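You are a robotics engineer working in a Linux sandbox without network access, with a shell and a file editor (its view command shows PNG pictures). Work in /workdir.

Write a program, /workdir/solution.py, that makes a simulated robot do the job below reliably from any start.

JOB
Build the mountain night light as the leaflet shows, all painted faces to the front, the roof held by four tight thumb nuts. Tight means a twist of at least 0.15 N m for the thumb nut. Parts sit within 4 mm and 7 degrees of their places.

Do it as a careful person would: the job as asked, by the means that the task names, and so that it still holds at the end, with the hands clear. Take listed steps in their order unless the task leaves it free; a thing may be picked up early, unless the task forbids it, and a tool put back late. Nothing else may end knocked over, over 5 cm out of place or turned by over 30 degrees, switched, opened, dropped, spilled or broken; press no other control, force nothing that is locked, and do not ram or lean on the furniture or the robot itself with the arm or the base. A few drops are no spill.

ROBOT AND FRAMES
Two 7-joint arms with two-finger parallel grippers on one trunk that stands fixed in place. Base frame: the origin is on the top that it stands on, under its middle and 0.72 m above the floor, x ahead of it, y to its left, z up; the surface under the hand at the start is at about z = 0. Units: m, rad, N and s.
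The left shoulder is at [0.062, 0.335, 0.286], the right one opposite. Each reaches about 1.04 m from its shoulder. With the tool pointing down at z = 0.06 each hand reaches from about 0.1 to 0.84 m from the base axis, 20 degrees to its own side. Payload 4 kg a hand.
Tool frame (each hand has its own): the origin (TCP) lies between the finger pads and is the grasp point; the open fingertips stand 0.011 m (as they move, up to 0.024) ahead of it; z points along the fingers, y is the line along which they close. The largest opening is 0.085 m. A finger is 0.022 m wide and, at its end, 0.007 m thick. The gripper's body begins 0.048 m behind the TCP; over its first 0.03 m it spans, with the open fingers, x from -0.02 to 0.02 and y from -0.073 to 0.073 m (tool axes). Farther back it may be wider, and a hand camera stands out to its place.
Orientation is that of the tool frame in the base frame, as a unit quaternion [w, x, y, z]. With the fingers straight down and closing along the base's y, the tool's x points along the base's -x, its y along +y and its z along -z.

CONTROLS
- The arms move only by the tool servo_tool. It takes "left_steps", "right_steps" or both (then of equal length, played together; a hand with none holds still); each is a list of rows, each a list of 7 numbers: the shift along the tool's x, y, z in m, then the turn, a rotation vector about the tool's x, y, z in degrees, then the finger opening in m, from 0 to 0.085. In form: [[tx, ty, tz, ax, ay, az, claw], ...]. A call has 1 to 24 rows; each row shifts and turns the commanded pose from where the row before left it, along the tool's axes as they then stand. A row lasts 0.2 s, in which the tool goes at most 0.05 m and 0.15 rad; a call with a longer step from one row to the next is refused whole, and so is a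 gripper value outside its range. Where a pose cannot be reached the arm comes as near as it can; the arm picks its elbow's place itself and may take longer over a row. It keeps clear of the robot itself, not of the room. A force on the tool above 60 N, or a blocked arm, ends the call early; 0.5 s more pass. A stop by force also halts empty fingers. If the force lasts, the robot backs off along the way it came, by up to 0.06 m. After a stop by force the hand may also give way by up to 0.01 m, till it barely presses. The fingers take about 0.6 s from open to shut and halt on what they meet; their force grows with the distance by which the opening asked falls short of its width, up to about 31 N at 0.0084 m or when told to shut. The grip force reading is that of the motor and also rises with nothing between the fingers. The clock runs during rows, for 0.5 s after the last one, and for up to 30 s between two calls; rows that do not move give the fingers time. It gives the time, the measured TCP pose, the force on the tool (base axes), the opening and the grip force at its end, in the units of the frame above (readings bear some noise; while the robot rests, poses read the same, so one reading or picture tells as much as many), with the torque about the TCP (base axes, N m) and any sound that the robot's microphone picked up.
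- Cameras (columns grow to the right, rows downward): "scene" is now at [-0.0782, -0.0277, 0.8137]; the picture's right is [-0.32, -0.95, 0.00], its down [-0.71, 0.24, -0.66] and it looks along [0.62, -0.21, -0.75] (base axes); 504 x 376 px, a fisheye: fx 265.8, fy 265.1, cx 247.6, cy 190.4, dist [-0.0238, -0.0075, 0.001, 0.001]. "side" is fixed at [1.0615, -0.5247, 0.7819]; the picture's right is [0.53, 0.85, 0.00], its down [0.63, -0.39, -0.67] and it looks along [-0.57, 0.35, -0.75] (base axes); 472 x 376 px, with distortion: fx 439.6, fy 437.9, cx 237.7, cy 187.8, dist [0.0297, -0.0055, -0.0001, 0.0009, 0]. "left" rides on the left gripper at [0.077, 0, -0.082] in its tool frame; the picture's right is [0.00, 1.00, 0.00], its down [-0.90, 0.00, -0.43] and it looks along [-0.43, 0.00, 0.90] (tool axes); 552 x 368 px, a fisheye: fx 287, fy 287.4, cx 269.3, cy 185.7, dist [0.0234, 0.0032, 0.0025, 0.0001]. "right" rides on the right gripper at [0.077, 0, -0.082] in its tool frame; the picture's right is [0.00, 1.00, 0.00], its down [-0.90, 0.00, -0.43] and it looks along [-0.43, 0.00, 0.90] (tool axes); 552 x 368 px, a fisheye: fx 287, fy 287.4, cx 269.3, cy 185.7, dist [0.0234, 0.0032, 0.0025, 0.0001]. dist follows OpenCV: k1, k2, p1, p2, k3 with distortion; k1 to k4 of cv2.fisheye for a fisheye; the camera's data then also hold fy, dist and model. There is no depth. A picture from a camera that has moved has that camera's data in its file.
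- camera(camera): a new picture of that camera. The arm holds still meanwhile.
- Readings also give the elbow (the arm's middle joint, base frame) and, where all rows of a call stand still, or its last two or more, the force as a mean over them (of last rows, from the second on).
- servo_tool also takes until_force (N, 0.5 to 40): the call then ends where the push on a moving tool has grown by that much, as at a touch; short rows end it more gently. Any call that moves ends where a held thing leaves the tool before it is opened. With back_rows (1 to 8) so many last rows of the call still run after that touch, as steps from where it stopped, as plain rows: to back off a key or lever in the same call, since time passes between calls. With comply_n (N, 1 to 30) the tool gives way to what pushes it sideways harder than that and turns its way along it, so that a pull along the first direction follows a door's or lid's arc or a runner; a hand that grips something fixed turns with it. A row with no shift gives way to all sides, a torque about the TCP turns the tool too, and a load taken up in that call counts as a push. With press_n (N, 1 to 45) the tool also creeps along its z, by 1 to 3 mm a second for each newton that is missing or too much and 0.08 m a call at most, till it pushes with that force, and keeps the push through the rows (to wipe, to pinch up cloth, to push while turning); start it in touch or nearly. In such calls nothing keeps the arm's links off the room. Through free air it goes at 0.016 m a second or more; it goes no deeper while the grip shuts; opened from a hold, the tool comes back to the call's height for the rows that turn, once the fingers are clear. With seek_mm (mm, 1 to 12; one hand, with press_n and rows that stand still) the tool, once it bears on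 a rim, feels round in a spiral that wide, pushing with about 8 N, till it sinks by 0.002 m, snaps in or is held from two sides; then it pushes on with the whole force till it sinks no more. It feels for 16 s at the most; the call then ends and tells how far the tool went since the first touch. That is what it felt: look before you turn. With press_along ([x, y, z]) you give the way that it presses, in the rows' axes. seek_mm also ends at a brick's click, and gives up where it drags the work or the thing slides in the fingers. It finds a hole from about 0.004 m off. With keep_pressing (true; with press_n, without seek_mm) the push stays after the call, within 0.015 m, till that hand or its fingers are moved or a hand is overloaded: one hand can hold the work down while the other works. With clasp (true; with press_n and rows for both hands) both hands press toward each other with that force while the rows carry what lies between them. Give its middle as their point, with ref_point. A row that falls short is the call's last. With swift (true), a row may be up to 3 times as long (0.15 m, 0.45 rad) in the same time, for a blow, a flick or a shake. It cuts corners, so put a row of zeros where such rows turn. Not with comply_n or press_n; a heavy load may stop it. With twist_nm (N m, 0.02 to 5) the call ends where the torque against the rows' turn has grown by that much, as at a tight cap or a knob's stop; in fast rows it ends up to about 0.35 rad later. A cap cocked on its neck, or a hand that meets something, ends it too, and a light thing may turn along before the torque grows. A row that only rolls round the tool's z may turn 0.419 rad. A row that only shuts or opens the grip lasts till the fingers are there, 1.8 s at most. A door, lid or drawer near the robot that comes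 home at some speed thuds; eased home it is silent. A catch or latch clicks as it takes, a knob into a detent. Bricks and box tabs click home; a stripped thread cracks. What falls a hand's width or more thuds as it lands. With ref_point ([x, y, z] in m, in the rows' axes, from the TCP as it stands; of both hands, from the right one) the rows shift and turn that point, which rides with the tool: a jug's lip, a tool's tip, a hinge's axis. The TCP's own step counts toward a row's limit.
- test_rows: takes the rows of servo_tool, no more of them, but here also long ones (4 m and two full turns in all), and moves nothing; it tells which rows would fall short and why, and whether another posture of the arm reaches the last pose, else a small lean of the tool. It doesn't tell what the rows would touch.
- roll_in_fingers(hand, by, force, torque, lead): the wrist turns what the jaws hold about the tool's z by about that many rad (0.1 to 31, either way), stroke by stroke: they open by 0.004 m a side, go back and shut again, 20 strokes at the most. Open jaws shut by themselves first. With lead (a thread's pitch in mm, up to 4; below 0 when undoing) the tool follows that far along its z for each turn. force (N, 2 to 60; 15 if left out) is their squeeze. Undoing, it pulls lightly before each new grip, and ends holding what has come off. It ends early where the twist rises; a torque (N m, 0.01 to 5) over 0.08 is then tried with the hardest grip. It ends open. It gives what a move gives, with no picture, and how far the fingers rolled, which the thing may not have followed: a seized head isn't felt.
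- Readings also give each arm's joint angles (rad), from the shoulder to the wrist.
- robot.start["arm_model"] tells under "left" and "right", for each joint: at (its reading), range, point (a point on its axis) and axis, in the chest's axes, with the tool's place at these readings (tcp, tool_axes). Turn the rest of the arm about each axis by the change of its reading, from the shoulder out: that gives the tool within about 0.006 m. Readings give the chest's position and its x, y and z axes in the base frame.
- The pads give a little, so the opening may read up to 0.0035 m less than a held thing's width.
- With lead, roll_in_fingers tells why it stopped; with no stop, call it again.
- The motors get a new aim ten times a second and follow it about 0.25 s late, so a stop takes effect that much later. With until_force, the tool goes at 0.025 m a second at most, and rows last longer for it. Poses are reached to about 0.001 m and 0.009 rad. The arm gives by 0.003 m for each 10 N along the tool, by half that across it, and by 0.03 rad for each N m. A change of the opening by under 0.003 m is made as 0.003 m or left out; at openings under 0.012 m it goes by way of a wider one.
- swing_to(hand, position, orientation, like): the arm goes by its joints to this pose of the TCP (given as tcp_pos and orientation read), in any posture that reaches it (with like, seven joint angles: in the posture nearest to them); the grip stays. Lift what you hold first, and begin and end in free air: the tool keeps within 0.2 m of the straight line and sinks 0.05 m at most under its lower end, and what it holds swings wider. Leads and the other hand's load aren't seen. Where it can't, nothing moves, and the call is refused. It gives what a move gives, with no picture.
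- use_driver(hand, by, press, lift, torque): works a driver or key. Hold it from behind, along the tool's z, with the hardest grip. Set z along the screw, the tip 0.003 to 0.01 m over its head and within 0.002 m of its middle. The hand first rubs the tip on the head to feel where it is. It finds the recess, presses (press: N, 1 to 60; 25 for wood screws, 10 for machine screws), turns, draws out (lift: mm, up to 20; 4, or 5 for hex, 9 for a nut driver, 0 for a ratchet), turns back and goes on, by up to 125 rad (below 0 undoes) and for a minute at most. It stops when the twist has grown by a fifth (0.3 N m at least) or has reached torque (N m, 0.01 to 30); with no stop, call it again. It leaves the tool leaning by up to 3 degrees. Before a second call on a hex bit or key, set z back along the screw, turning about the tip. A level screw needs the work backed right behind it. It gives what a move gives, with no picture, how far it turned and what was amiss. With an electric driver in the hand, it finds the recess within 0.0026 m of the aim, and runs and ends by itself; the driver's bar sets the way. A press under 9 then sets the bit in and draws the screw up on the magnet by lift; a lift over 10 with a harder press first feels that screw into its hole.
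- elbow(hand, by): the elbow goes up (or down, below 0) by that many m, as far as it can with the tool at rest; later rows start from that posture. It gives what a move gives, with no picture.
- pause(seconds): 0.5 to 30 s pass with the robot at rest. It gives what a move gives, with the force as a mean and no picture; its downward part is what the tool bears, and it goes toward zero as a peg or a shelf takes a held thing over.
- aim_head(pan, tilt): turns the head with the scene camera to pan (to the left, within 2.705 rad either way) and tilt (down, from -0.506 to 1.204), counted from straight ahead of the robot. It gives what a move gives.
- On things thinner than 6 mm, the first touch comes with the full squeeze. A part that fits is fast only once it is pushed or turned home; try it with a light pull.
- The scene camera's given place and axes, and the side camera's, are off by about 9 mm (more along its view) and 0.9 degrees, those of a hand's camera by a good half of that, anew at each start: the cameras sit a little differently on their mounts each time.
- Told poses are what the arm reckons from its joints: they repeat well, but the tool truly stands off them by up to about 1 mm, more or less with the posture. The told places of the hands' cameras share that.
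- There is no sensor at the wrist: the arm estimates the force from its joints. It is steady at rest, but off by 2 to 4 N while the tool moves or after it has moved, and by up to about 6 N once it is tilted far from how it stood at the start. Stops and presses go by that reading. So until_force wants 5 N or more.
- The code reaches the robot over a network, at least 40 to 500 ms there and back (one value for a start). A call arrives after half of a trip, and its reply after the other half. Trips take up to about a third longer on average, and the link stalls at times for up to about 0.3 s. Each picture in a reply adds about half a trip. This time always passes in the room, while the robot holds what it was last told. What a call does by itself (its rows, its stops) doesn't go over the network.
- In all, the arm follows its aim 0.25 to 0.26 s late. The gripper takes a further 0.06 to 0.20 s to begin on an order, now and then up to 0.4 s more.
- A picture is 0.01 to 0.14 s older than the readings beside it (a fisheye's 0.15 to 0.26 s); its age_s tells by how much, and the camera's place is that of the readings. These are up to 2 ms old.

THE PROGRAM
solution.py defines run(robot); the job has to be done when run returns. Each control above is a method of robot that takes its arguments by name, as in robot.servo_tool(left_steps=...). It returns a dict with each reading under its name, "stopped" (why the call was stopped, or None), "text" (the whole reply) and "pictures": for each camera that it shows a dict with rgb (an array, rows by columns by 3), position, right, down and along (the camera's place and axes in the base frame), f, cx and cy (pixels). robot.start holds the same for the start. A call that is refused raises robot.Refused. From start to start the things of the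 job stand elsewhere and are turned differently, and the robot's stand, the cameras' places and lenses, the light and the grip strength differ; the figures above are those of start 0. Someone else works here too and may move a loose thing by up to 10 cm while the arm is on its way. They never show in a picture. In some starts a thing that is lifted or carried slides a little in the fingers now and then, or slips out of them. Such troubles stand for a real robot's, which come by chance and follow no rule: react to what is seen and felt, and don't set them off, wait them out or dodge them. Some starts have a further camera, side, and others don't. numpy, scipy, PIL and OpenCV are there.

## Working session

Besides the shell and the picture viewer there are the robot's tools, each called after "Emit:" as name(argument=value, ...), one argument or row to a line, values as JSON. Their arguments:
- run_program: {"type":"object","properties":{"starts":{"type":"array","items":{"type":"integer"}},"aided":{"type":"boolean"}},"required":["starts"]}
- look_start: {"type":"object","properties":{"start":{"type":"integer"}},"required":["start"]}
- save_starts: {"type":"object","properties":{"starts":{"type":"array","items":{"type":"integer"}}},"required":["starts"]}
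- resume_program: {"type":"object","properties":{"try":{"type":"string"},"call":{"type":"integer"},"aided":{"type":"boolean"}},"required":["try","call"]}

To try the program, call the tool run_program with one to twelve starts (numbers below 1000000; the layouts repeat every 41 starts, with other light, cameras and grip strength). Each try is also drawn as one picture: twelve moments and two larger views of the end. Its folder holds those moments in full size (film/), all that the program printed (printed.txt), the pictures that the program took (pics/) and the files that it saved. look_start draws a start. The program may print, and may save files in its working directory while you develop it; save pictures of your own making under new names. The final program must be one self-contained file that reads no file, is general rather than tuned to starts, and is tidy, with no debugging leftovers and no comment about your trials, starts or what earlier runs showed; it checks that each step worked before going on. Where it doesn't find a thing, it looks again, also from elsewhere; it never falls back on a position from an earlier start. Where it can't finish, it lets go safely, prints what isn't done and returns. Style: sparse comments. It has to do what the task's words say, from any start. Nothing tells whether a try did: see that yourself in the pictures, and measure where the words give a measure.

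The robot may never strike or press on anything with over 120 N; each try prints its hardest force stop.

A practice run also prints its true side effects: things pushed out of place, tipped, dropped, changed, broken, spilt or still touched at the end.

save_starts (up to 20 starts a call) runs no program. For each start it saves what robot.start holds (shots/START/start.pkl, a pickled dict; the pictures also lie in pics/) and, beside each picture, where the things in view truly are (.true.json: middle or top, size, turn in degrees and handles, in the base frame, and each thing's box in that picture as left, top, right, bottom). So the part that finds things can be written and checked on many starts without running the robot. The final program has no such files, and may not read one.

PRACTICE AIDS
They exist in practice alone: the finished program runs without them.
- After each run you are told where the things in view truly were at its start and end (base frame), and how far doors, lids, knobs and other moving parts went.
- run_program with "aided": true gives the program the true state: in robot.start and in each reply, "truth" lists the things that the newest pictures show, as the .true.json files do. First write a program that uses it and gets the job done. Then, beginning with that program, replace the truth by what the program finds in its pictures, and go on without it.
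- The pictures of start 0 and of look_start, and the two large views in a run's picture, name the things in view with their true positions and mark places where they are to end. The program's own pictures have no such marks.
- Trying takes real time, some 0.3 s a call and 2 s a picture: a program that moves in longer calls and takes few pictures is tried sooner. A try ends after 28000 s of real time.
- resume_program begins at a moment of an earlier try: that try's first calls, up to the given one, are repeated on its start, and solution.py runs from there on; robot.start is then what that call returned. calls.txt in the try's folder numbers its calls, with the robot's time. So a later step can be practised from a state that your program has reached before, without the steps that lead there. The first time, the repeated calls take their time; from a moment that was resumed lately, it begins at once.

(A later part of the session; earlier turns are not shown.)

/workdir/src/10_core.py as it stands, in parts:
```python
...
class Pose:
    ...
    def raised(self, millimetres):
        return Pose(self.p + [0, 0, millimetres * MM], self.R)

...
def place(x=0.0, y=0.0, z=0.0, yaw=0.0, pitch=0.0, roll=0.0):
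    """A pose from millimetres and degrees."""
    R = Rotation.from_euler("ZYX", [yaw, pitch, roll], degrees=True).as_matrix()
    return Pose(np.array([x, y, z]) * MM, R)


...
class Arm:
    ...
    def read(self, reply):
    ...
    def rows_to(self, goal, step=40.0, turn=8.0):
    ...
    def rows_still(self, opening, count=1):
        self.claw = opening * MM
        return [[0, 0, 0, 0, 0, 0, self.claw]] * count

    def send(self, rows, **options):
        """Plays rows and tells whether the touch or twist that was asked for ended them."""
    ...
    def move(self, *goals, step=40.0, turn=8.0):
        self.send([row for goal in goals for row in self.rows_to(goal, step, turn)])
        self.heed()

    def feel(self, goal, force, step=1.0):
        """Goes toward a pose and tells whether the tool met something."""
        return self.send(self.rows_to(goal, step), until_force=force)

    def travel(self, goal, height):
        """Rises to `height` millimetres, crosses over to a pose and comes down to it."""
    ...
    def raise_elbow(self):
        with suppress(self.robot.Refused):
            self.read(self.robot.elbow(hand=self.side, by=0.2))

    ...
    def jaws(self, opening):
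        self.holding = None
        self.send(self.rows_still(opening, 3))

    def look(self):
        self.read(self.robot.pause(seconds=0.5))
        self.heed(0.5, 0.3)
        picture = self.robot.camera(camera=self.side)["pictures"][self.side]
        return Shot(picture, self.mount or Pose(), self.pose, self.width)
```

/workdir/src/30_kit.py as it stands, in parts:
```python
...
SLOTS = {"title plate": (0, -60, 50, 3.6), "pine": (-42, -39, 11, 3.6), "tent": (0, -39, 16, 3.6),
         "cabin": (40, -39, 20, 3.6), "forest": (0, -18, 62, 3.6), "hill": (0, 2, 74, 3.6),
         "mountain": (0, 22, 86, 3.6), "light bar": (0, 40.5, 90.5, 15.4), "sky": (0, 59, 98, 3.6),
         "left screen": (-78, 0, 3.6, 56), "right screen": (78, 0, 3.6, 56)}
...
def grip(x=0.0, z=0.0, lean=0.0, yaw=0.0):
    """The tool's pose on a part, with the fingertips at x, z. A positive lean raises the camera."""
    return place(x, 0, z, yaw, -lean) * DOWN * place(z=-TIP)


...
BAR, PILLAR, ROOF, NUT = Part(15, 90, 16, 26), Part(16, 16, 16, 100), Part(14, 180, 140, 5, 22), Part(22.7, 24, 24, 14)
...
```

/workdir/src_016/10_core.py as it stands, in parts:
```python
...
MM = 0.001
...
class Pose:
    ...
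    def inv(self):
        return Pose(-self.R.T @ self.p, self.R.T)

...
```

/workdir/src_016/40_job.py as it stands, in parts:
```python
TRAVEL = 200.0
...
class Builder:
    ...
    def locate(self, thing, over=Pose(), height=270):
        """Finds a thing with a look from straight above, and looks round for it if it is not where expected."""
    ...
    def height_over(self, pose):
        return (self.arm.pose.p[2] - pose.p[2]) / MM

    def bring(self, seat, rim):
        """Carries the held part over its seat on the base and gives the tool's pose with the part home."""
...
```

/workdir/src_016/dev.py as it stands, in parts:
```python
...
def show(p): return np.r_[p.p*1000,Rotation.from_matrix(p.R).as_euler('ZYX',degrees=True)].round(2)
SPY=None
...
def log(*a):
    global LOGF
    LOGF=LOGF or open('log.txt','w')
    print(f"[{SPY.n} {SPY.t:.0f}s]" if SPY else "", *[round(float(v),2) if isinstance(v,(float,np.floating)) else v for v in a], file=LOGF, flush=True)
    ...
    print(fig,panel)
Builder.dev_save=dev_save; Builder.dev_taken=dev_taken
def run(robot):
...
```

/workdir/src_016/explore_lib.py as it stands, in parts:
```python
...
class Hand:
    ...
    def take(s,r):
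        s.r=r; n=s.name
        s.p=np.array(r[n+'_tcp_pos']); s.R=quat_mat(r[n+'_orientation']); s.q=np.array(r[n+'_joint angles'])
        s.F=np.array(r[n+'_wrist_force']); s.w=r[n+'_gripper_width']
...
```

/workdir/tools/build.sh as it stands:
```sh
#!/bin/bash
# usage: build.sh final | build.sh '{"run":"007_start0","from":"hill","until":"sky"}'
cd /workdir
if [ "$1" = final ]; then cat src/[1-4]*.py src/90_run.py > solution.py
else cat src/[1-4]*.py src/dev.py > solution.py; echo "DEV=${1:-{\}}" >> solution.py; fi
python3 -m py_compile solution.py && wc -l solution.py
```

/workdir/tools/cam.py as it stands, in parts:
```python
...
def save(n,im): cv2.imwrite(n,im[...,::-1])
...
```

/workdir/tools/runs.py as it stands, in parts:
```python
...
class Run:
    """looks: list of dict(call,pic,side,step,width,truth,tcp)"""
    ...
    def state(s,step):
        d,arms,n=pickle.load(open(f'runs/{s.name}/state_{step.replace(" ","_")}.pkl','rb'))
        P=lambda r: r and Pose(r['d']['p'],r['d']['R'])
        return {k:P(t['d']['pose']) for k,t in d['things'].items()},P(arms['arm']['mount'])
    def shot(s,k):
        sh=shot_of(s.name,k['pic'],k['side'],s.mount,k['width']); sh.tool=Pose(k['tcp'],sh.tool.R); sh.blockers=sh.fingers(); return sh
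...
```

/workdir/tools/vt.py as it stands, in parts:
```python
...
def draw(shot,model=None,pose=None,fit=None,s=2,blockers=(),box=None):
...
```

```bash
cd /workdir && for f in tools/vt.py tools/runs.py tools/fake.py tools/stray.py tools/inhand.py tools/kin.py tools/lg.sh tools/slides.py; do echo "#### $f"; cat $f; done; ls runs; nproc; free -g
```

```text
#### tools/vt.py
import sys,pickle,time,glob; sys.path.insert(0,'tools')
import cam
from cam import sheet,save,grid
import numpy as np
np.set_printoptions(suppress=True,precision=2,linewidth=170)
for f in sorted(glob.glob('src/[1-4]*.py')): exec(compile(open(f).read(),f,'exec'))
def show(p): return np.r_[p.p*1000,Rotation.from_matrix(p.R).as_euler('ZYX',degrees=True)].round(2)
def draw(shot,model=None,pose=None,fit=None,s=2,blockers=(),box=None):
    im=cv2.resize(shot.rgb.astype(np.uint8),None,fx=s,fy=s,interpolation=cv2.INTER_CUBIC)
    def dot(uv,c):
        for u in uv:
            u=(u+.5)*s-.5
            if abs(u).max()<1e4: cv2.circle(im,(int(round(u[0]*16)),int(round(u[1]*16))),10,c,-1,cv2.LINE_AA,4)
    if model is not None:
        for e in model:
            w=pose(e.points); ok=shot.sees(w,blockers); dot(shot.project(w[ok]),(0,255,0)); dot(shot.project(w[~ok]),(0,0,255))
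    if fit is not None:
        for m in fit.matches:
            if m.shot is shot: dot(m.uv,(255,0,0))
    if box: im=im[box[1]*s:box[3]*s,box[0]*s:box[2]*s]
    return im
def flat(shot,pose,xr,yr,res=0.3,step=10):
    X,Y=np.meshgrid(np.arange(xr[0],xr[1],res),np.arange(yr[1],yr[0],-res))
    uv=shot.project(pose(np.dstack([X,Y,0*X])*MM)).astype(np.float32)
    im=cv2.remap(shot.rgb.astype(np.uint8),uv[...,0],uv[...,1],cv2.INTER_CUBIC)
    return grid(im,np.array(xr)*MM,np.array(yr)*MM,res*MM,step*MM) if step else im
#### tools/runs.py
exec(open('tools/vt.py').read())
import json
def shot_of(run,n,side,mount,opening):
    j=json.load(open(f'runs/{run}/pics/{n:03d}_{side}.json')); j['rgb']=cv2.imread(f'runs/{run}/pics/{n:03d}_{side}.png')[...,::-1]
    told=Pose(j['position'],Rotation.from_matrix(np.array([j['right'],j['down'],j['along']]).T).as_matrix())
    return Shot(j,mount,told*Pose(LENS.p,Rotation.from_matrix(LENS.R).as_matrix()).inv(),opening)
def mount_of(run,side):
    d,arms,n=pickle.load(open(sorted(glob.glob(f'runs/{run}/state_nut_1.pkl')+glob.glob(f'runs/{run}/state_pine.pkl'))[0],'rb'))
    for a in arms.values():
        if a['side']==side: return Pose(a['mount']['d']['p'],a['mount']['d']['R'])
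import re,ast
class Run:
    """looks: list of dict(call,pic,side,step,width,truth,tcp)"""
    def __init__(s,name):
        s.name=name; d=f'runs/{name}'
        pics=[(int(f.split('/')[-1].split('_')[0]),f.split('_')[-1][:-4]) for f in glob.glob(d+'/pics/*.png')]
        pics=sorted(p for p in pics if p[0]>0)
        steps=[(int(m[1]),m[2]) for m in re.finditer(r'\[(\d+) \d+s\] == (.*)',open(d+'/log.txt').read())]
        s.looks=[]; last=None
        for l in open(d+'/trace.txt'):
            if l.startswith('    truth'): s.looks[-1]['truth']=ast.literal_eval(l[10:]); continue
            w=l.split()
            if w[2]=='camera':
                n=int(w[0]); s.looks.append(dict(call=n,t=float(w[1]),step=([''] +[b for a,b in steps if a<n])[-1],truth=[],**last))
            else:
                m=re.search(r'\} (\[.*?\]) \[.*?\] \[.*?\] ([\d.]+) ',l)
                if m: last=dict(tcp=np.array(ast.literal_eval(m[1])),width=float(m[2])*1000)
        for k,p in zip(s.looks[::-1],pics[::-1]): k['pic'],k['side']=p
        s.side=s.looks[-1]['side']
        s.mount=s.state(steps[-1][1])[1]
    def state(s,step):
        d,arms,n=pickle.load(open(f'runs/{s.name}/state_{step.replace(" ","_")}.pkl','rb'))
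        P=lambda r: r and Pose(r['d']['p'],r['d']['R'])
        return {k:P(t['d']['pose']) for k,t in d['things'].items()},P(arms['arm']['mount'])
    def shot(s,k):
        sh=shot_of(s.name,k['pic'],k['side'],s.mount,k['width']); sh.tool=Pose(k['tcp'],sh.tool.R); sh.blockers=sh.fingers(); return sh
    def of(s,step): return [k for k in s.looks if k['step']==step]
def insp(f):
    d=pickle.load(open(f,'rb')); shots=[]
    for k in d['shots']:
        R=k['told'][1]; s=Shot(dict(rgb=k['rgb'],position=k['told'][0],right=R[:,0],down=R[:,1],along=R[:,2],f=k['focal'][0],fy=k['focal'][1],cx=k['centre'][0],cy=k['centre'][1],dist=k['dist']),Pose(),Pose(*k['tool']),k['opening'])
        s.carrier=k['carrier'] and Pose(*k['carrier']); shots.append(s)
    return d['step'],Pose(*d['hold']),shots
def drop(f):
    d=pickle.load(open(f,'rb')); shots=[]
    for k in d['shots']:
        R=k['told'][1]; shots.append(Shot(dict(rgb=k['rgb'],position=k['told'][0],right=R[:,0],down=R[:,1],along=R[:,2],f=k['focal'][0],fy=k['focal'][1],cx=k['centre'][0],cy=k['centre'][1],dist=k['dist']),Pose(*d['mount']),Pose(*k['tool']),k['opening']))
    d['shots']=shots; d['source']=Pose(*d['source']); d['base']=Pose(*d['things']['base'][0])
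    d['truth']=list({(t['name'],tuple(t['centre'])):t for T in d['truth'] for t in T or []}.values())
    return d
#### tools/fake.py
"""kinematics-only dry run: python3 tools/fake.py [starts]"""
exec(open('tools/reach.py').read()); exec(open('tools/kin.py').read())
def log(*a):
    if a[0]=='TROUBLE': print(*a)
LIM=np.array(M['left']['range'])
class Fake:
    class Refused(Exception): pass
    def __init__(s,n):
        s.start=pickle.load(open(f'shots/{n}/start.pkl','rb')); s.B=base_of(n); s.t=0; s.step=''; s.notes={}; s.thing=0
        s.q={k:np.array(s.start[k+'_joint angles']) for k in ('left','right')}; s.cmd={k:Pose(*fk(k,s.q[k])[:2]) for k in s.q}; s.w={k:.085 for k in s.q}
        for k in s.q: s.cmd[k].R=Rotation.from_matrix(s.cmd[k].R).as_matrix()
        s.start.update(s.reply())
    def note(s,k,v): s.notes[k]=max(s.notes.get(k,(-1e9,)),(round(v),s.step))
    def ik(s,k):
        q=s.q[k]
        for _ in range(12):
            t,R,J,P=fk(k,q); e=np.r_[s.cmd[k].p-t,rotvec(s.cmd[k].R@R.T)]
            if abs(e).max()<3e-4: break
            free=np.ones(7)
            for _ in range(2):
                Jf=J*free; d=Jf.T@np.linalg.solve(Jf@Jf.T+1e-4*np.eye(6),e); free=free*((q+d>=LIM[:,0])&(q+d<=LIM[:,1]))
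            q=np.clip(q+d,*LIM.T)
        s.note('jump',np.degrees(abs(q-s.q[k]).max())); s.q[k]=q
        s.note('swivel',abs(swivel(k,q))); s.note('j6',np.degrees(abs(q[5]))); s.note('-j6',-np.degrees(abs(q[5]))); s.note('-j2',-np.degrees(q[1]))
        if q[1]<0: s.notes.setdefault('flip',(k,s.step))
        return abs(e).max()>3e-3
    def reply(s,text=''):
        r=dict(t=s.t,stopped=None,text=text)
        for k in s.q:
            t,R,_,_=fk(k,s.q[k]); x,y,z,w=Rotation.from_matrix(R).as_quat()
            r.update({k+'_tcp_pos':t,k+'_orientation':[w,x,y,z],k+'_wrist_force':[0,0,0],k+'_torque':[0,0,.4*(s.w[k]==0)],k+'_grasp_force':30,k+'_joint angles':s.q[k],k+'_gripper_width':max(s.w[k],s.thing*MM)})
        return r
    def servo_tool(s,**o):
        bad=False; s.t+=.7
        for k in s.q:
            rows=o.get(k+'_steps',[]); assert len(rows)<=24
            for r in rows:
                assert np.linalg.norm(r[:3])<=.05 and np.linalg.norm(r[3:6])<=(24 if r[3]==r[4]==0 else 8.59) and 0<=r[6]<=.085,r
                s.cmd[k]=s.cmd[k]*nudge([*np.array(r[:3])/MM,*r[3:6]]); s.w[k]=r[6]; bad|=s.ik(k); s.t+=.2
        if s.step==os.environ.get('STEP'): k=[k for k in s.q if k+'_steps' in o][0]; print(k,len(o[k+'_steps']),show(s.cmd[k]).round(),np.degrees(s.q[k]).round(),round(swivel(k,s.q[k])),'BAD'*int(bad))
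        if bad: s.notes.setdefault('SHORT',[]).append(s.step)
        return s.reply('out of reach' if bad else '')
    def pause(s,seconds): s.t+=seconds+.2; return s.reply()
    def swing_to(s,hand,like,**k): s.q[hand]=np.array(like); s.notes.setdefault('unflip',[]).append(s.step); return s.reply()
    def elbow(s,hand,by):
        for _ in range(100):
            q=s.q[hand]; n=np.linalg.svd(fk(hand,q)[2])[2][-1]*.04; a=abs(swivel(hand,q))
            if a<8: break
            s.q[hand]=np.clip(q+n if abs(swivel(hand,q+n))<a else q-n,*LIM.T); s.ik(hand)
        return s.reply()
class Dummy: share=1.0; expected=np.array([500])
def look(arm): arm.read(arm.robot.pause(seconds=.5)); return Dummy()
Arm.look=look
def Fit(shots,model,guess,*a,**k): d=Dummy(); d.pose=guess; return d
def fit_in_hand(part,hold,*a,**k): return hold
SPOT={'panel rack':[(-240,-6.7)],'figure rack':[(2,-127)],'light bar':[(0,115)],'pillar':[(x,-57) for x in (150,198,246,294)],'roof':[(220,57)],'nut':[(117,-102),(190,-120),(246,-120),(320,-126)]}
Builder.search=lambda b,t:[(b.base.pose*place(*p)).at_height(t.top*MM) for p in SPOT[t.name]]
Builder.refit=lambda *a:True
Builder.dev_save=lambda *a:None
Builder.dev_taken=lambda b: INSPECT and b.inspect()
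_take=Builder.take
def take(b,part,*a): b.robot.thing=part.width; _take(b,part,*a)
Builder.take=take
INSPECT=os.environ.get('INSPECT')
def dry(n):
    global candidates,calibrate
    r=Fake(n); candidates=lambda *a,**k:[(1,r.B)]; calibrate=lambda *a:(Pose(),r.B,0); b=Builder(r)
    for name,step,*a in b.steps():
        r.step=name
        try:
            if name.startswith('tight') and not name.endswith(('1','4')): b.arm.move(b.arm.aim.raised(35)); continue
            b.attempt(step,*a)
        except Trouble as e: r.notes['TROUBLE']=(name,str(e)); break
    print(n,round(r.B.yaw),b.arm.side,round(r.t),r.notes,flush=True)
if __name__=='__main__':
    for n in map(int,sys.argv[1:]): dry(n)
#### tools/stray.py
exec(open('tools/runs.py').read())
ims=[];L=[]
for c in sys.argv[1:]:
    r,n=c.split('/'); d=drop(f'runs/016_start{r}/drop_{int(n):04d}.pkl'); t=time.time(); shots=d['shots']; step=d['step']
    rel=Relief(d['source'].p,300); rims=[]
    for k,(a,b) in (('base',(90,70)),('panel rack',(65.3,128)),('figure rack',(82,14))):
        if d['things'][k][0] is None: continue
        P=Pose(*d['things'][k][0]); rel.add_box(Box(P,(-a,-b,-20),(a,b,0))); rims+=[P(rectangle(ANY,0,0,z,2*a,2*b,margin=0).points) for z in (0,8-P.p[2]/MM)]
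        for nm in d['things'][k][1]:
            if nm in SHEETS and nm!=step: S=SHEETS[nm]; rel.add_box(Box(P*(S.slot if k=='base' else S.stall),*S.box))
    rel.add_floor(shots,(.1,.03),8.); wide=rel.widened(2)
    cloud=edge_cloud(shots,d['source'].p,150); cloud=cloud[wide.under(cloud)>1.8]
    if step in SHEETS: model,thick=SHEETS[step].model,4
    elif step=='light bar': model,thick=[rectangle(ANY,0,0,0,90,26)],0
    else: model,thick=[rectangle(ANY,0,0,0,17,100)],0
    t1=time.time(); W=(-.15,-.3); part=Part(1,1,1,1); part.outline,part.rim=model,thick
    part.tints=[(0,0)]*2 if step=='light bar' else [W,{'title plate':(0,0),'pine':(.33,-.72),'tent':(-.42,-.56),'cabin':(-.9,-.22),'forest':(.3,-.27),'hill':(.45,-.05),'mountain':(-.2,.5),'sky':(.15,.07)}.get(step,W)]
    st=Search(shots,part).standing(d['source']); print('   stall',round(st[0],2),show(d['source'].inv()*st[1])[5]-90,[round(Search([x],part).standing(d['source'])[0],2) for x in shots],np.array([unit(d['source'].inv()(x.eye.p))[1] for x in shots])); Q=Search(shots,part,rel); Q.ignore(np.vstack(rims)); sc,P=Q.best(*Q.guesses(cloud,np.exp(-np.linalg.norm((cloud-d['source'].p)[:,:2],axis=1)/.05),60000))
    key=step.split()[0].replace('left','screen').replace('light','light bar'); pts=np.concatenate([e.points for e in model]); mid=P((pts.max(0)+pts.min(0))/2)
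    T=min([t for t in d['truth'] if key in t['name']],key=lambda t:np.linalg.norm(np.array(t['centre'])-d['source'].p)-t['tilt'])
    print(c,step,len(cloud),round(t1-t),round(time.time()-t1),round(sc,2),'err',((mid-T['centre'])/MM).round(1),'tilt',round(np.degrees(np.arccos(P.R[2,1]))),T['tilt'],'yaw',round(P.yaw),T['yaw'],flush=True)
    for s in (shots[1],shots[3]):
        u,v=s.project(mid).astype(int).clip(75,[477,293]); ims.append(draw(s,model,P,box=(u-75,v-75,u+75,v+75))); L.append(c)
sheet(ims,6,'view/a.png',labels=L,s=.85)
#### tools/inhand.py
exec(open('tools/runs.py').read())
def log(*a):
    if VERB: print(tag,*[np.round(v,2) for v in a[1:]])
VERB=1; ALL=[]; _F=Fit
def Fit(*a,**k): f=_F(*a,**k); FITS.append(f); return f
def go(runs):
  global tag,FITS
  for r in runs:
    n={}; mount=None; FITS=[]
    for f in sorted(glob.glob(f'runs/{r}/insp_*.pkl')):
        step,hold,shots=insp(f); n[step]=n.get(step,0)+1
        if step not in SHEETS or n[step]>3: continue
        if mount is None:
            B=Run(r).state(step)[0]['base']; s=shots[1]; m=base_model(['title plate'])
            g=candidates([s],m,B,25,[0.],1)[0][1]; fit=Fit([s],m,g,(5,5,5,1,1,1)); mount=s.told.inv()*B*fit.pose.inv()*s.told
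            if VERB: print('mount',show(mount),fit.share,fit.spread)
        for s in shots: s.eye=s.told*mount
        tag=f'{r[9:]:2} {step[:6]:6}'; FITS=[]
        try: fit_in_hand(SHEETS[step],hold,shots,[s.carrier for s in shots]); ALL.append((r,step,FITS[0],max(FITS[1:],key=lambda fit: fit.good.sum() / (fit.expected.sum() + 20))))
        except Trouble as e: print(e)
RUNS='015_start12 015_start15 015_start8 015_start9 015_start60 016_start14'.split()
if __name__=='__main__': go(sys.argv[1:] or RUNS)
#### tools/kin.py
import pickle,re,ast,glob,numpy as np
from scipy.spatial.transform import Rotation as Ro
np.set_printoptions(suppress=True,precision=3,linewidth=170)
S=pickle.load(open('/workdir/shots/0/start.pkl','rb')); M=S['arm_model']; CH=np.array(S['chest position'])
def fk(side,q):
    m=M[side]; R=np.eye(3); p=np.zeros(3); ax=[]; pt=[]
    for i in range(7):
        a=np.array(m['axis'][i]); a=a/np.linalg.norm(a); c=np.array(m['point'][i])
        ax.append(R@a); pt.append(R@c+p)
        r=Ro.from_rotvec(a*(q[i]-m['at'][i])).as_matrix()
        p=p+R@(c-r@c); R=R@r
    t=R@np.array(m['tcp'])+p
    J=np.array([np.r_[np.cross(a,t-c),a] for a,c in zip(ax,pt)]).T
    return t+CH,R@np.array(m['tool_axes']).T,J,np.array(pt)+CH
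def rows(run):
    out=[]; side='right'
    for l in open(f'/workdir/runs/{run}/trace.txt'):
        if l.startswith('    ') or 'servo_tool' not in l: continue
        side='left' if 'left_steps' in l else 'right'
        m=re.findall(r'\[[-\d., e]+\]',l)
        out.append((int(l.split()[0]),side,np.array(ast.literal_eval(m[0])),np.array(ast.literal_eval(m[3])),int(re.search(r"steps': (\d+)",l)[1])))
    return out
def swivel(side,q):
    t,R,J,P=fk(side,q); s,e,w=P[1],P[3],P[5]; u=(w-s)/np.linalg.norm(w-s)
    up=np.array([0,0,1.])-u*u[2]; up/=np.linalg.norm(up); left=np.cross(up,u); d=e-s
    return np.degrees(np.arctan2(d@left,d@up))
#### tools/lg.sh
#!/bin/bash
# lg.sh run "step" : compact log of one step
sed -n "/== $2\$/,/^.*== /p" /workdir/runs/$1/log.txt | grep -v "search\|File\|\^^\|~~" | sed 's/  */ /g; s/\[ /[/g; s/ \]/]/g; s/ \[\[.*//' | cut -c1-${3:-130}
#### tools/slides.py
exec(open('tools/runs.py').read())
N={'title plate':'title','left screen':'side screen','right screen':'side screen','light bar':'light bar','roof':'night light roof'}
for d in sorted(glob.glob(f'runs/{sys.argv[1]}_*')):
    r=Run(d[5:]); out=[]
    for step in dict.fromkeys(k['step'] for k in r.looks):
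        if step.startswith(('nut','prep')): continue
        nm=N.get(step,'corner pillar' if 'pillar' in step else step); W={'light bar':15,'roof':14}.get(step,16 if 'pillar' in step else 4)
        rel=[]
        for k in r.of(step):
            if abs(k['width']-W)>0.6 or (step!='roof' and k['width']>13 and W==4): continue
            j=json.load(open(f"{d}/pics/{k['pic']:03d}_{k['side']}.json")); R=np.array([j['right'],j['down'],j['along']]).T@LENS.R.T
            c=[(np.linalg.norm(np.array(t[1])-k['tcp']),t) for t in k['truth'] if t[0].startswith(nm)]
            if not c or min(c)[0]>0.1: continue
            t=min(c)[1]; rel.append(np.r_[(np.array(t[1])-k['tcp'])@R*1000,t[3]])
        if len(rel)>1 and (abs(rel[-1]-rel[0])>[1.5,1.5,1.5,1]).any(): print(r.name,step,[np.round(x-rel[0],1).tolist() for x in rel[1:]])
003_start0
004_start0
005_start0
006_start0
006_start3
007_start14
007_start19
007_start2
007_start27
007_start39
007_start7
008_start10
008_start19
008_start2
008_start3
008_start37
009_start10
010_start10
011_start10
012_start10
013_start1
013_start11
013_start12
013_start13
013_start15
013_start4
013_start43
013_start5
013_start6
013_start60
013_start8
013_start9
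014_start5
014_start8
015_start12
015_start15
015_start60
015_start8
015_start9
016_start0
016_start10
016_start11
016_start14
016_start19
016_start2
016_start3
016_start4
016_start5
016_start7
2
               total        used        free      shared  buff/cache   available
Mem:               3           0           3           0           0           3
Swap:              0           0           0
```

View /workdir/start0/pics/000_scene.png

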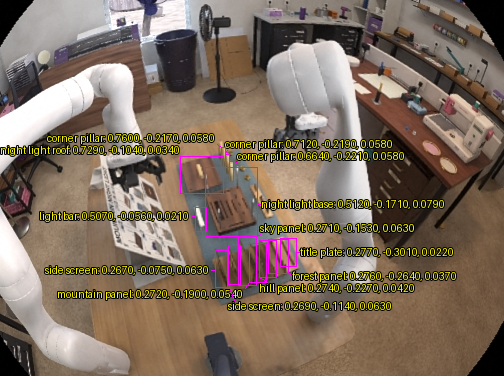

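```bash
cd /workdir && ls runs/015_start15 | head -60 | tr '\n' ' '; grep "==" runs/015_start15/log.txt | tr '\n' ' '; tools/lg.sh 015_start8 "light bar"; tools/lg.sh 015_start15 "light bar";  tools/lg.sh 015_start15 "nut 1"; tools/lg.sh 015_start15 "tightening nut 1"
```

```text
calls.txt film film.png insp_0052.pkl insp_0084.pkl insp_0114.pkl insp_0144.pkl insp_0175.pkl insp_0206.pkl insp_0236.pkl insp_0266.pkl insp_0299.pkl insp_0329.pkl insp_0380.pkl insp_0443.pkl insp_0473.pkl insp_0498.pkl insp_0690.pkl log.txt pics printed.txt solution.py state_cabin.pkl state_forest.pkl state_hill.pkl state_left_screen.pkl state_light_bar.pkl state_mountain.pkl state_nut_1.pkl state_nut_2.pkl state_nut_3.pkl state_nut_4.pkl state_pillar_1.pkl state_pillar_2.pkl state_pillar_3.pkl state_pillar_4.pkl state_pine.pkl state_right_screen.pkl state_roof.pkl state_sky.pkl state_survey.pkl state_tent.pkl state_tightening_nut_1.pkl state_tightening_nut_2.pkl state_tightening_nut_3.pkl state_tightening_nut_4.pkl state_title_plate.pkl trace.txt [0 0s] == survey [33 50s] == title plate [65 108s] == pine [96 159s] == tent [126 202s] == cabin [156 245s] == forest [187 296s] == hill [218 344s] == mountain [248 390s] == light bar [281 441s] == sky [311 484s] == left screen [341 531s] == right screen [362 563s] == pillar 1 [389 609s] == pillar 2 [407 638s] == pillar 3 [425 666s] == pillar 4 [452 710s] == roof [480 759s] == nut 1 [506 805s] == tightening nut 1 [550 939s] == nut 2 [567 970s] == tightening nut 2 [611 1111s] == nut 3 [628 1142s] == tightening nut 3 [672 1282s] == nut 4 [701 1331s] == tightening nut 4 [245 399s] == light bar
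[248 404s] refit light bar [0.69 0.58 -0.16 0.45 0. 0.] 1.0 144 [0.07 0.04 0.27 0. 0. 0.09]
[248 404s] chose [4.62 0. 15.06 0. -8. 180.] 0.0
[253 412s] gripped [0.32 0.25 0.11 0.16 -0.05 0.17] 15.2 28.5 [-1.2 1.8 0.9]
[266 431s] refit base [-0.02 0.09 -0.48 0.08 0. 0.] 0.99 374 [0.04 0.04 0.19 0. 0. 0.03]
[269 435s] refit base [0.13 -0.59 -0.6 0.04 0. 0.] 0.88 216 [0.03 0.04 0.15 0. 0. 0.04]
[272 442s] entry (0, 0) 5 [0.89 0.57 4.56] [0. 1.6 1.]
[275 446s] entry (0, 0) 5 [0.59 -0.32 0.06] [-1.7 1.6 1.9]
[281 454s] bar [0.1 -2.43 0.96 0.28 -5.87 -0.01] 0.36
[281 454s] TROUBLE it did not drop into its pocket
[287 460s] refit light bar [1.97 -1.43 -0.01 0.11 0. 0.] 0.01 144 [1.22 1.64 0.3 0. 0. 1.]
[323 509s] TROUBLE the light bar is not in sight
[362 560s] TROUBLE the light bar is not in sight
[401 610s] TROUBLE the light bar is not in sight
[440 664s] TROUBLE the light bar is not in sight
[443 670s] Traceback (most recent call last):
 b.attempt(*step)
 return step(*details)
 self.locate(bar, place(20))
 raise Trouble(f"the {thing.name} is not in sight")
<run_path>.Trouble: the light bar is not in sight

[443 670s] real 1187.61
[248 390s] == light bar
[251 396s] refit light bar [-0.6 0.06 -0.09 -0.28 0. 0.] 1.0 144 [0.07 0.04 0.27 0. 0. 0.09]
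[251 396s] chose [4.62 0. 15.06 0. -8. 180.] 0.0
[256 403s] gripped [-0.53 0.46 -0.31 -0.16 -0.07 0.24] 14.8 24.6 [-0.9 0.1 1.8]
[269 424s] refit base [0.21 0.18 -0.22 -0.01 0. 0.] 0.99 374 [0.04 0.04 0.19 0. 0. 0.03]
[272 427s] refit base [-0.23 -0.11 -0.08 -0.02 0. 0.] 0.76 219 [0.05 0.04 0.15 0. 0. 0.04]
[275 433s] entry (0, 0) 5 [0.49 -0.05 1.37] [-2.2 -2.6 0.1]
[281 441s] bar [-0.05 0.19 1. 0.19 -1.67 -0.] 1.0
[281 441s] == sky
[480 759s] == nut 1
[483 763s] refit nut [0.57 -0.68 -0.06 0. 0. 0.] 1.0 48 [0.09 0.09 0.3 0. 0. 0.]
[483 763s] chose [0. 0. 12.8 0. 0. 180.] 0.0
[488 770s] gripped [-0.29 -0.62 0.2 -0.13 0. 0.] 22.7 24.3 [0.8 0.4 2.7]
[501 791s] refit base [0.7 -0.45 0.05 -0.2 0. 0.] 0.99 274 [0.06 0.03 0.26 0. 0. 0.04]
[505 803s] entry (0, 0) 5 [-0.67 0.11 6.1] [0.4 -0.9 0.6]
[506 805s] == tightening nut 1
[506 805s] == tightening nut 1
[508 812s] stroke [-0.82 2.14 -0.9] [-2.3 1.7 0.4] 0.28 -0.18 22.4 18.9
[510 823s] stroke [-0.53 2.11 -0.3] [-3.1 3.1 3.] 0.13 -0.07 22.7 18.0
[512 835s] stroke [-0.16 0.57 0.1] [-2.5 0.2 1.] 0.13 -0.18 22.7 18.5
[514 846s] stroke [-0.46 0.6 0.] [-2.6 1.8 1.5] 0.1 -0.34 22.7 18.5
[516 857s] stroke [-0.79 1.33 -0.4] [-4.1 -0.3 -0.6] 0.22 -0.07 22.4 18.4
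[518 868s] stroke [-0.5 1.2 -0.4] [-4. 0.1 0.3] 0.15 -0.29 22.7 18.0
[520 879s] stroke [-0.85 0.73 -0.8] [-2.3 1.2 0.2] 0.09 -0.07 22.7 17.4
[522 890s] stroke [-0.6 1.21 -0.4] [-3.6 2.6 0.5] 0.31 -0.07 22.7 18.6
[524 902s] stroke [-0.72 -0.08 0.6] [-3.2 -2.8 1.3] 0.24 -0.07 22.7 18.5
[532 915s] twists [0.13 -0.04]
[536 920s] twists [0.36 0.15]
[539 923s] twists [0.26 0.15]
[542 926s] twists [0.3 0.23]
[545 929s] twists [0.24 0.05]
[546 931s] tight? 0.17 0.22
[549 938s] proud -0.1 [-0.4 -1.7 0.9]
[550 939s] == nut 2
```

```bash
cd /workdir && for r in runs/01[3-6]*; do echo -n "$r:$(grep gripped $r/log.txt | head -1 | sed 's/.*\] \([0-9.]* [0-9.]*\) \[.*/\1/' | cut -d' ' -f2) "; done; echo; grep -h "tight?" runs/01[3-5]*/log.txt -H | sed 's/runs.//; s/.log.txt//' | tr '\n' ';' | cut -c1-1500; echo; tools/lg.sh 015_start9 "tightening nut 1" 110 | head -40; grep -n "truth" runs/015_start8/trace.txt | tail -45 | head -2 | grep -o "('light bar[^)]*)" ; python3 - <<'E'
exec(open('tools/runs.py').read())
r=Run('015_start8'); k=[k for k in r.looks if k['call']==281][0]; print([t for t in k['truth'] if 'bar' in t[0]], show(r.state('light bar')[0]['base']))
s=r.shot(k); save('view/a.png',draw(s,s=4,box=(200,130,360,290))) if 0 else cv2.imwrite('view/a.png',draw(s,s=4,box=(190,140,370,310))[...,::-1])
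E
```

```text
runs/013_start1:38.7 runs/013_start11:28.3 runs/013_start12:30.2 runs/013_start13:21.2 runs/013_start15:22.1 runs/013_start4:18.5 runs/013_start43:29.4 runs/013_start5:24.7 runs/013_start6:37.7 runs/013_start60:40.6 runs/013_start8:25.4 runs/013_start9:17.3 runs/014_start5: runs/014_start8: runs/015_start12:30.5 runs/015_start15:21.1 runs/015_start60:40.7 runs/015_start8:25.1 runs/015_start9:17.2 runs/016_start0:27.2 runs/016_start10:26.8 runs/016_start11:28.4 runs/016_start14:36.9 runs/016_start19:39.9 runs/016_start2:17.4 runs/016_start3:20.2 runs/016_start4:18.1 runs/016_start5:25.2 runs/016_start7:24.1 
013_start1:[498 812s]   tight? 0.33 0.33;013_start1:[558 962s]   tight? 0.28 0.38;013_start1:[629 1129s]   tight? 0.18 0.31;013_start1:[714 1322s]   tight? 0.25 0.3;013_start15:[443 680s]   tight? 0.19 0.25;013_start15:[506 824s]   tight? 0.15 0.25;013_start15:[569 971s]   tight? 0.11 0.17;013_start15:[651 1142s]   tight? 0.13 0.23;013_start5:[437 718s]   tight? 0.19 0.27;013_start5:[500 865s]   tight? 0.19 0.28;013_start5:[563 1020s]   tight? 0.02 0.08;013_start5:[659 1226s]   tight? 0.2 0.28;013_start9:[517 823s]   tight? 0.14 0.22;015_start15:[546 931s]   tight? 0.17 0.22;015_start15:[607 1103s]   tight? 0.14 0.19;015_start15:[668 1275s]   tight? 0.17 0.2;015_start15:[741 1457s]   tight? 0.11 0.17;015_start9:[1141 2016s]   tight? 0.14 0.23;015_start9:[1217 2224s]   tight? 0.12 0.17;015_start9:[1290 2446s]   tight? 0.09 0.14;

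[1062 1710s] == tightening nut 1
[1064 1722s] stroke [-0.82 -0.83 -1.7] [-2.5 -2.6 -0.3] -0.31 -0.25 22.4 2.2
[1066 1733s] stroke [-0.68 0.17 -1.8] [-1. 1.7 0.3] -0.11 -0.25 22.8 4.1
[1068 1749s] stroke [-0.99 -0.12 -0.3] [-2.8 -2.2 2.1] -0.34 -0.35 22.4 4.0
[1070 1765s] stroke [-1.21 -0.51 -0.8] [-0.9 0.3 0.8] -0.14 -0.35 22.4 4.6
[1072 1776s] stroke [-2.33 -1.06 -0.7] [-2.5 -2.1 1.4] -0.2 -0.03 22.8 4.4
[1074 1793s] stroke [-1.89 -0.08 -0.2] [-2.3 2.6 0.2] -0.23 -0.3 22.8 5.4
[1076 1808s] stroke [-2.1 -0.17 0.] [-1.8 0.1 1.] -0.35 -0.25 22.8 4.2
[1078 1819s] TROUBLE stopped in row 16 (right hand): the held thing left the tool; the commanded pose is now t
[1085 1826s] refit base [3.03 0.19 0.12 -0.45 0. 0.] 0.71 236 [0.33 0.03 0.27 0. 0. 0.05]
[1088 1837s] TROUBLE stopped in row 9 (right hand): the held thing left the tool; the commanded pose is now th
[1094 1844s] refit base [-7.49 4.91 0.09 -3.43 0. 0.] 0.12 274 [0.18 0.17 0.27 0. 0. 0.14]
[1097 1848s] refit base [1.18 -0.5 -0.11 1.24 0. 0.] 0.93 274 [0.06 0.04 0.27 0. 0. 0.05]
[1100 1851s] refit base [0.13 0.33 -0.07 0.03 0. 0.] 0.95 249 [0.07 0.03 0.27 0. 0. 0.05]
[1103 1868s] stroke [-0.51 0.13 -1.5] [-2.1 -1.4 0.5] -0.12 -0.26 22.4 4.0
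[1105 1884s] stroke [-0.45 -0.47 -1.8] [-1.4 -0.2 1.2] -0.23 0.01 22.8 5.3
[1107 1900s] stroke [-0.59 -0.08 0.7] [-1.9 -0.3 1.] -0.23 0.01 22.8 4.4
[1109 1911s] stroke [-0.75 -0.5 0.5] [-1. 2. 0.3] -0.38 -0.09 22.8 4.0
[1111 1927s] stroke [-0.91 0.09 -0.1] [-0.7 2.1 0.4] -0.15 -0.09 22.8 3.8
[1113 1943s] stroke [-0.77 -0.3 0.3] [-1.2 -0.4 -0.1] -0.29 -0.31 22.4 4.4
[1115 1954s] stroke [-0.95 0.48 0.] [-2.3 0.5 0.2] -0.18 -0.2 22.4 4.4
[1117 1970s] stroke [-0.97 -0.32 0.] [0.2 -0.6 1.5] -0.34 -0.2 22.4 4.3
[1119 1985s] stroke [-1.18 -0.24 0.] [1.2 -1.9 0.3] -0.42 -0.09 22.8 3.7
[1127 1998s] twists [-0.31 0.]
[1131 2003s] twists [-0.03 0.18]
[1134 2006s] twists [-0.16 0.12]
[1137 2009s] twists [-0.26 0.06]
[1140 2012s] twists [-0.1 0.08]
[1141 2016s] tight? 0.14 0.23
[1144 2022s] proud 0.7 [1.4 0.3 1.6]
[1145 2023s] == nut 2
('light bar', [0.443, 0.07, 0.04], 50.0, 66)
('light bar', [0.443, 0.07, 0.04], 50.0, 66)
[('light bar', [0.443, 0.07, 0.04], 50.0, 66)] [475.83  42.55  34.    50.21   0.     0.  ]
```

View /workdir/view/a.png

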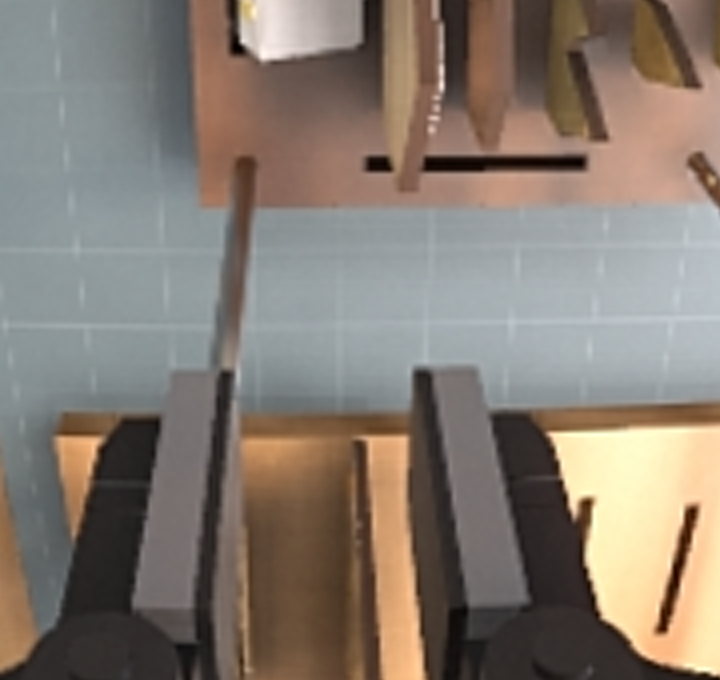

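```bash
cd /workdir && grep -v truth runs/015_start8/trace.txt | awk '$1>=269 && $1<=280' | sed 's/\[[-0-9., ]*\] None/ /; s/servo_tool//' | cut -c1-260; python3 - <<'E'
exec(open('tools/runs.py').read())
r=Run('015_start8'); ims=[]
for c in (269,281):
    k=[k for k in r.looks if k['call']==c][0]; print([t for t in k['truth'] if 'bar' in t[0]]); ims.append(draw(r.shot(k),s=3,box=(170,40,370,270)))
cv2.imwrite('view/a.png',np.hstack(ims)[...,::-1])
E
for r in runs/01[345]*; do echo $r $(grep " bar \[" $r/log.txt | grep -v refit| head -1) $(sed -n '/== light bar/,/== sky/p' $r/log.txt | grep entry | tail -1); done
```

```text
269 435.4 camera {'camera': 'left'} None None None None None None None 
270 436.4  {'left_steps': 1} [0.4402, 0.0791, 0.0895] [0.1, 2.8, -0.1] [-0.42, -0.02, -0.07] 0.0152 28.6   ["left joints allow a turn about the tool's z of: [5.76, -2.618]"]
271 437.3  {'left_steps': 1} [0.4403, 0.0791, 0.0893] [-1.4, 1.8, 0.2] [-0.31, -0.25, -0.07] 0.0152 28.4   ["left joints allow a turn about the tool's z of: [5.76, -2.618]"]
272 441.6  {'left_steps': 22, 'until_force': 5} [0.44, 0.0801, 0.0754] [0.0, 1.6, 1.0] [-0.11, -0.11, -0.2] 0.0152 29.0 [0.717, 0.541, 0.072, 2.1, 0.38, 0.239, -1.915] stopped in row 18 (left hand): the force on the tool changed by as much as was asked; the co
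273 442.4  {'left_steps': 1} [0.4398, 0.0788, 0.0783] [0.3, 1.6, 2.4] [-0.19, 0.02, -0.15] 0.0152 28.9   ["left joints allow a turn about the tool's z of: [5.76, -2.618]"]
274 443.3  {'left_steps': 1} [0.4397, 0.0789, 0.0782] [0.2, 1.7, 2.3] [-0.22, 0.01, -0.15] 0.0152 28.2   ["left joints allow a turn about the tool's z of: [5.76, -2.618]"]
275 446.5  {'left_steps': 11, 'until_force': 5} [0.4405, 0.0793, 0.0709] [-1.7, 1.6, 1.9] [-0.27, -0.26, -0.16] 0.0149 29.0 [0.742, 0.553, 0.098, 2.105, 0.382, 0.215, -1.925] stopped in row 11 (left hand): the force on the tool changed by as much as was asked;
276 448.1  {'left_steps': 3} [0.4402, 0.0797, 0.0706] [-1.9, 2.0, 0.9] [-0.25, -0.34, -0.15] 0.0188 0.1   ["left joints allow a turn about the tool's z of: [5.76, -2.618]"]
277 450.0  {'left_steps': 6} [0.435, 0.08, 0.0865] [0.2, 1.8, 0.2] [-0.17, -0.15, -0.18] 0.0188 0.0   ["left joints allow a turn about the tool's z of: [5.76, -2.618]"]
278 451.4  {'left_steps': 4} [0.414, 0.0852, 0.1531] [0.7, 1.8, 1.9] [-0.35, 0.01, 0.0] 0.0188 0.1   ["left joints allow a turn about the tool's z of: [5.76, -2.618]"]
279 453.1  {'left_steps': 5} [0.421, 0.0394, 0.2162] [-1.4, 2.5, 1.9] [-0.26, -0.15, -0.05] 0.0188 0.1   ["left joints allow a turn about the tool's z of: [5.585, -2.443]"]
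280 454.2 pause {'seconds': 0.5} [0.421, 0.0396, 0.2163] [-1.7, 2.9, 1.3] [-0.31, -0.22, -0.06] 0.0188 0.1   []
[('light bar', [0.443, 0.07, 0.067], 50.0, 18)]
[('light bar', [0.443, 0.07, 0.04], 50.0, 66)]
runs/013_start1 [212 333s] entry True [0.37 0.14 4.63] [-0.03 0.1 -0.07] [ 1.8 -0.5 1.4]
runs/013_start11 [221 312s] entry True [-0.21 0.13 0.03] [-0.14 -0.17 -0.14] [2. 1.3 0.5]
runs/013_start12 [253 387s] entry False [ 0.4 -0.16 -0.68] [ 0.03 -0.01 -0.11] [-0.5 -0.2 1.6]
runs/013_start13
runs/013_start15 [214 308s] entry True [ 0.13 -0.02 0.73] [-0.05 -0.26 -0.04] [-0.3 -0.4 2.2]
runs/013_start4 [208 296s] entry True [ 0.47 -0.31 1.44] [-0.15 -0. -0.12] [ 0.7 -1.6 2.5]
runs/013_start43 [210 311s] entry True [ 0.69 -0.47 -0.04] [-0.02 -0.24 -0.37] [ 0.6 -1.8 0.5]
runs/013_start5 [208 319s] entry True [-0.06 -0.19 0.46] [-0.17 -0.29 0.02] [ 0.8 -0.9 0.5]
runs/013_start6 [207 292s] entry True [ 0.52 -0.64 0.06] [-0.36 -0.08 0.01] [0.6 0.6 1.4]
runs/013_start60 [253 475s] entry True [ 0.49 -0.07 4.38] [-0.07 0.23 -0.13] [-0.4 0.2 0.8]
runs/013_start8 [206 306s] entry True [ 0.22 -0.58 4.2 ] [ 0.08 0.26 -0.1 ] [-0.9 2.1 0.9]
runs/013_start9 [227 335s] entry True [0.22 0.86 3.65] [0.08 0.15 0.28] [ 1.5 -1.4 3.3]
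runs/014_start5
runs/014_start8
runs/015_start12 [318 529s] bar [ 0.12 0.34 2.35 0.2 -1.8 -0. ] 0.99 [312 521s] entry (0, 0) 5 [0.63 0.07 0.35] [ 0.5 0.8 -0.2]
runs/015_start15 [281 441s] bar [-0.05 0.19 1. 0.19 -1.67 -0. ] 1.0 [275 433s] entry (0, 0) 5 [ 0.49 -0.05 1.37] [-2.2 -2.6 0.1]
runs/015_start60
runs/015_start8 [281 454s] bar [ 0.1 -2.43 0.96 0.28 -5.87 -0.01] 0.36 [275 446s] entry (0, 0) 5 [ 0.59 -0.32 0.06] [-1.7 1.6 1.9]
runs/015_start9 [801 1271s] bar [ 0.29 -0.69 -0.03 0.24 -1.03 -0. ] 0.99 [795 1263s] entry (0, 0) 8 [ 0.56 -0.21 0.93] [ 2.8 -3.3 7.7]
```

View /workdir/view/a.png

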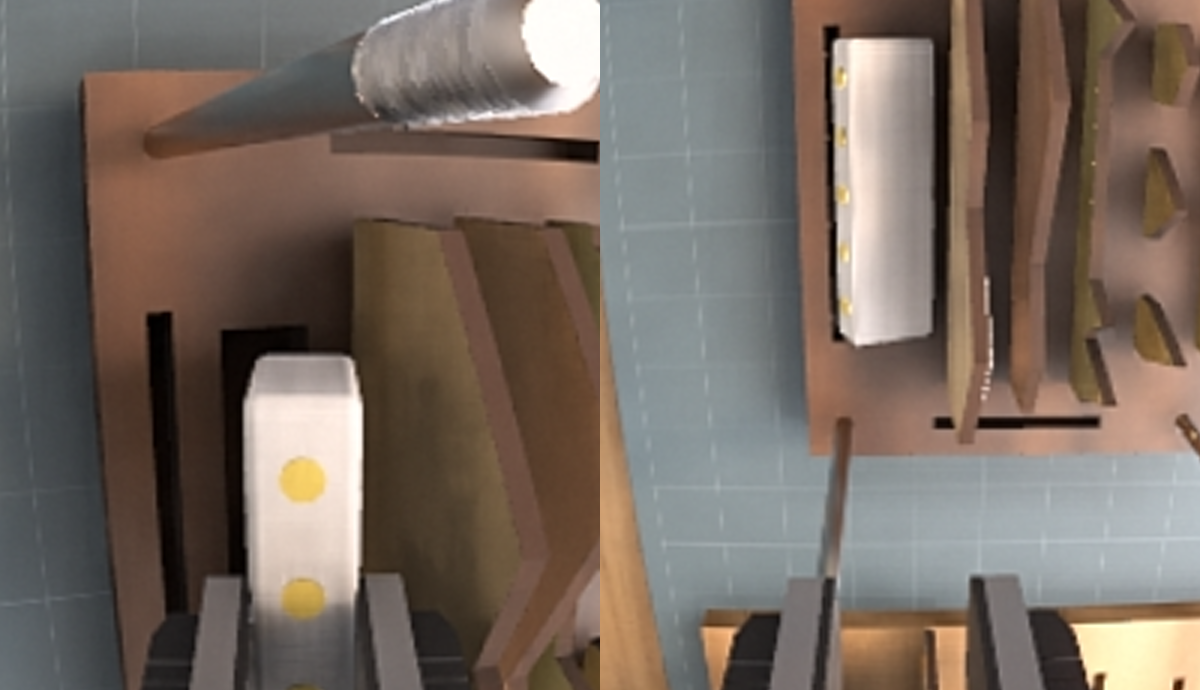

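```bash
cd /workdir && grep "==" runs/016_start2/log.txt | head -3; python3 - <<'E'
s=open('src/dev.py').read()
s=s.replace("Builder.dev_save=dev_save;",'''def nut_friction(b):
    arm=b.arm; nut=b.things['nut']; b.locate(nut); pose=nut.pose*grip(0,-7)
    arm.claw=.032; arm.travel(pose.raised(25),TRAVEL); arm.raise_elbow()
    for rep in range(2):
        arm.move(pose,step=5); f0=arm.force; arm.jaws(0); log('grip',arm.width,arm.squeeze,f0,arm.force)
        for d in range(1,13):
            arm.send(arm.rows_to(pose.raised(-d),.5)+arm.rows_still(0,3)); log(d,b.height_over(pose),arm.force-f0,arm.width)
            if b.height_over(pose)<-5: break
        arm.jaws(32); arm.move(pose.raised(5))
def bar_probe(b):
    bar, arm = b.things["light bar"], b.arm
    x, y, _, _ = SLOTS["light bar"]
    at=lambda dy,z,roll: place(x, y - 7.7+dy, z, roll=-roll) * place(0, 7.5, BAR.hang)
    b.locate(bar, place(20)); b.take(BAR, bar.pose, grip(8,-9,8))
    b.bring(at(0,0,16),4.4); H=lambda *a: b.base.pose*at(*a)*b.hold
    def tell(tag):
        arm.look(); e=b.base.pose.inv()*arm.pose*b.hold.inv()*place(0,-7.5,-BAR.hang)
        log(tag,show(e),arm.force@b.base.pose.R,[(t['name'][:5],(b.base.pose.inv()(t['centre'])/MM).round(1).tolist(),t['tilt']) for t in SPY.truths[-1] if t['name'][:5] in('light','mount','night')])
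    for dy,roll in ((-1.5,16),(0,16),(.7,16),(1.4,16),(2.1,16),(.5,13),(.5,11),(.5,9)):
        arm.move(H(dy,6,roll),step=2,turn=1); tell(('above',dy,roll))
        hit=arm.feel(H(dy,-7,roll),7); tell((hit,))
        arm.move(arm.aim.raised(7),step=2)
    arm.move(H(.5,30,16),step=4)
Builder.dev_save=dev_save;''')
open('src/dev.py','w').write(s)
E
tools/build.sh '{"run":"016_start2","from":"title plate","alone":"nut_friction"}'
```

```text
[0 0s] == survey
[35 60s] == title plate
[56 92s] == pine
1395 solution.py
```

Emit:
resume_program(
  try="016_start2",
  call=35,
  aided=true,
)

```text
start 2: the program ran to its end; ended at 67 s after 4 calls; force stops 1, the hardest at 60 N; side effects: light pillar0 is still touched; picture: runs/017_start2/film.png
truly, at the start (base frame, m): night light base middle [0.448, -0.028, 0.079], turned 41.0 degrees; title plate middle [0.344, -0.276, 0.022], turned 41.0 degrees; tent figure middle [0.531, -0.124, 0.029], turned 41.0 degrees; pine figure middle [0.487, -0.162, 0.035], turned 41.0 degrees; cabin figure middle [0.576, -0.085, 0.03], turned 41.0 degrees; forest panel middle [0.32, -0.248, 0.037], turned 41.0 degrees; hill panel middle [0.296, -0.22, 0.042], turned 41.0 degrees; mountain panel middle [0.272, -0.192, 0.054], turned 41.0 degrees; sky panel middle [0.248, -0.164, 0.063], turned 41.0 degrees; side screen middle [0.222, -0.134, 0.063], turned 41.0 degrees; side screen middle [0.197, -0.105, 0.063], turned 41.0 degrees; light bar middle [0.372, 0.059, 0.021], turned 41.0 degrees; night light roof middle [0.577, 0.159, 0.034], turned 41.0 degrees; corner pillar middle [0.598, 0.027, 0.058], turned 41.0 degrees; corner pillar middle [0.635, 0.058, 0.058], turned 41.0 degrees; corner pillar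 middle [0.671, 0.09, 0.058], turned 41.0 degrees
truly, at the end (base frame, m): night light base middle [0.448, -0.028, 0.079], turned 41.0 degrees; title plate middle [0.344, -0.276, 0.022], turned 41.0 degrees; tent figure middle [0.531, -0.124, 0.029], turned 41.0 degrees; pine figure middle [0.487, -0.162, 0.035], turned 41.0 degrees; cabin figure middle [0.576, -0.085, 0.03], turned 41.0 degrees; forest panel middle [0.32, -0.248, 0.037], turned 41.0 degrees; hill panel middle [0.296, -0.22, 0.042], turned 41.0 degrees; mountain panel middle [0.272, -0.192, 0.054], turned 41.0 degrees; sky panel middle [0.248, -0.164, 0.063], turned 41.0 degrees; side screen middle [0.222, -0.134, 0.063], turned 41.0 degrees; side screen middle [0.197, -0.105, 0.063], turned 41.0 degrees; light bar middle [0.372, 0.059, 0.021], turned 41.0 degrees; night light roof middle [0.577, 0.159, 0.034], turned 41.0 degrees; corner pillar middle [0.598, 0.027, 0.058], turned 41.0 degrees; corner pillar middle [0.635, 0.058, 0.058], turned 41.0 degrees; corner pillar middle [0.671, 0.09, 0.058], turned 41.0 degrees
title plate se Trouble(stopped)
<run_path>.Trouble: stopped in row 6 (left hand): the force on the tool passed its limit at 60 N (the readings are from after the stop); the commanded pose is now the measured one
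```

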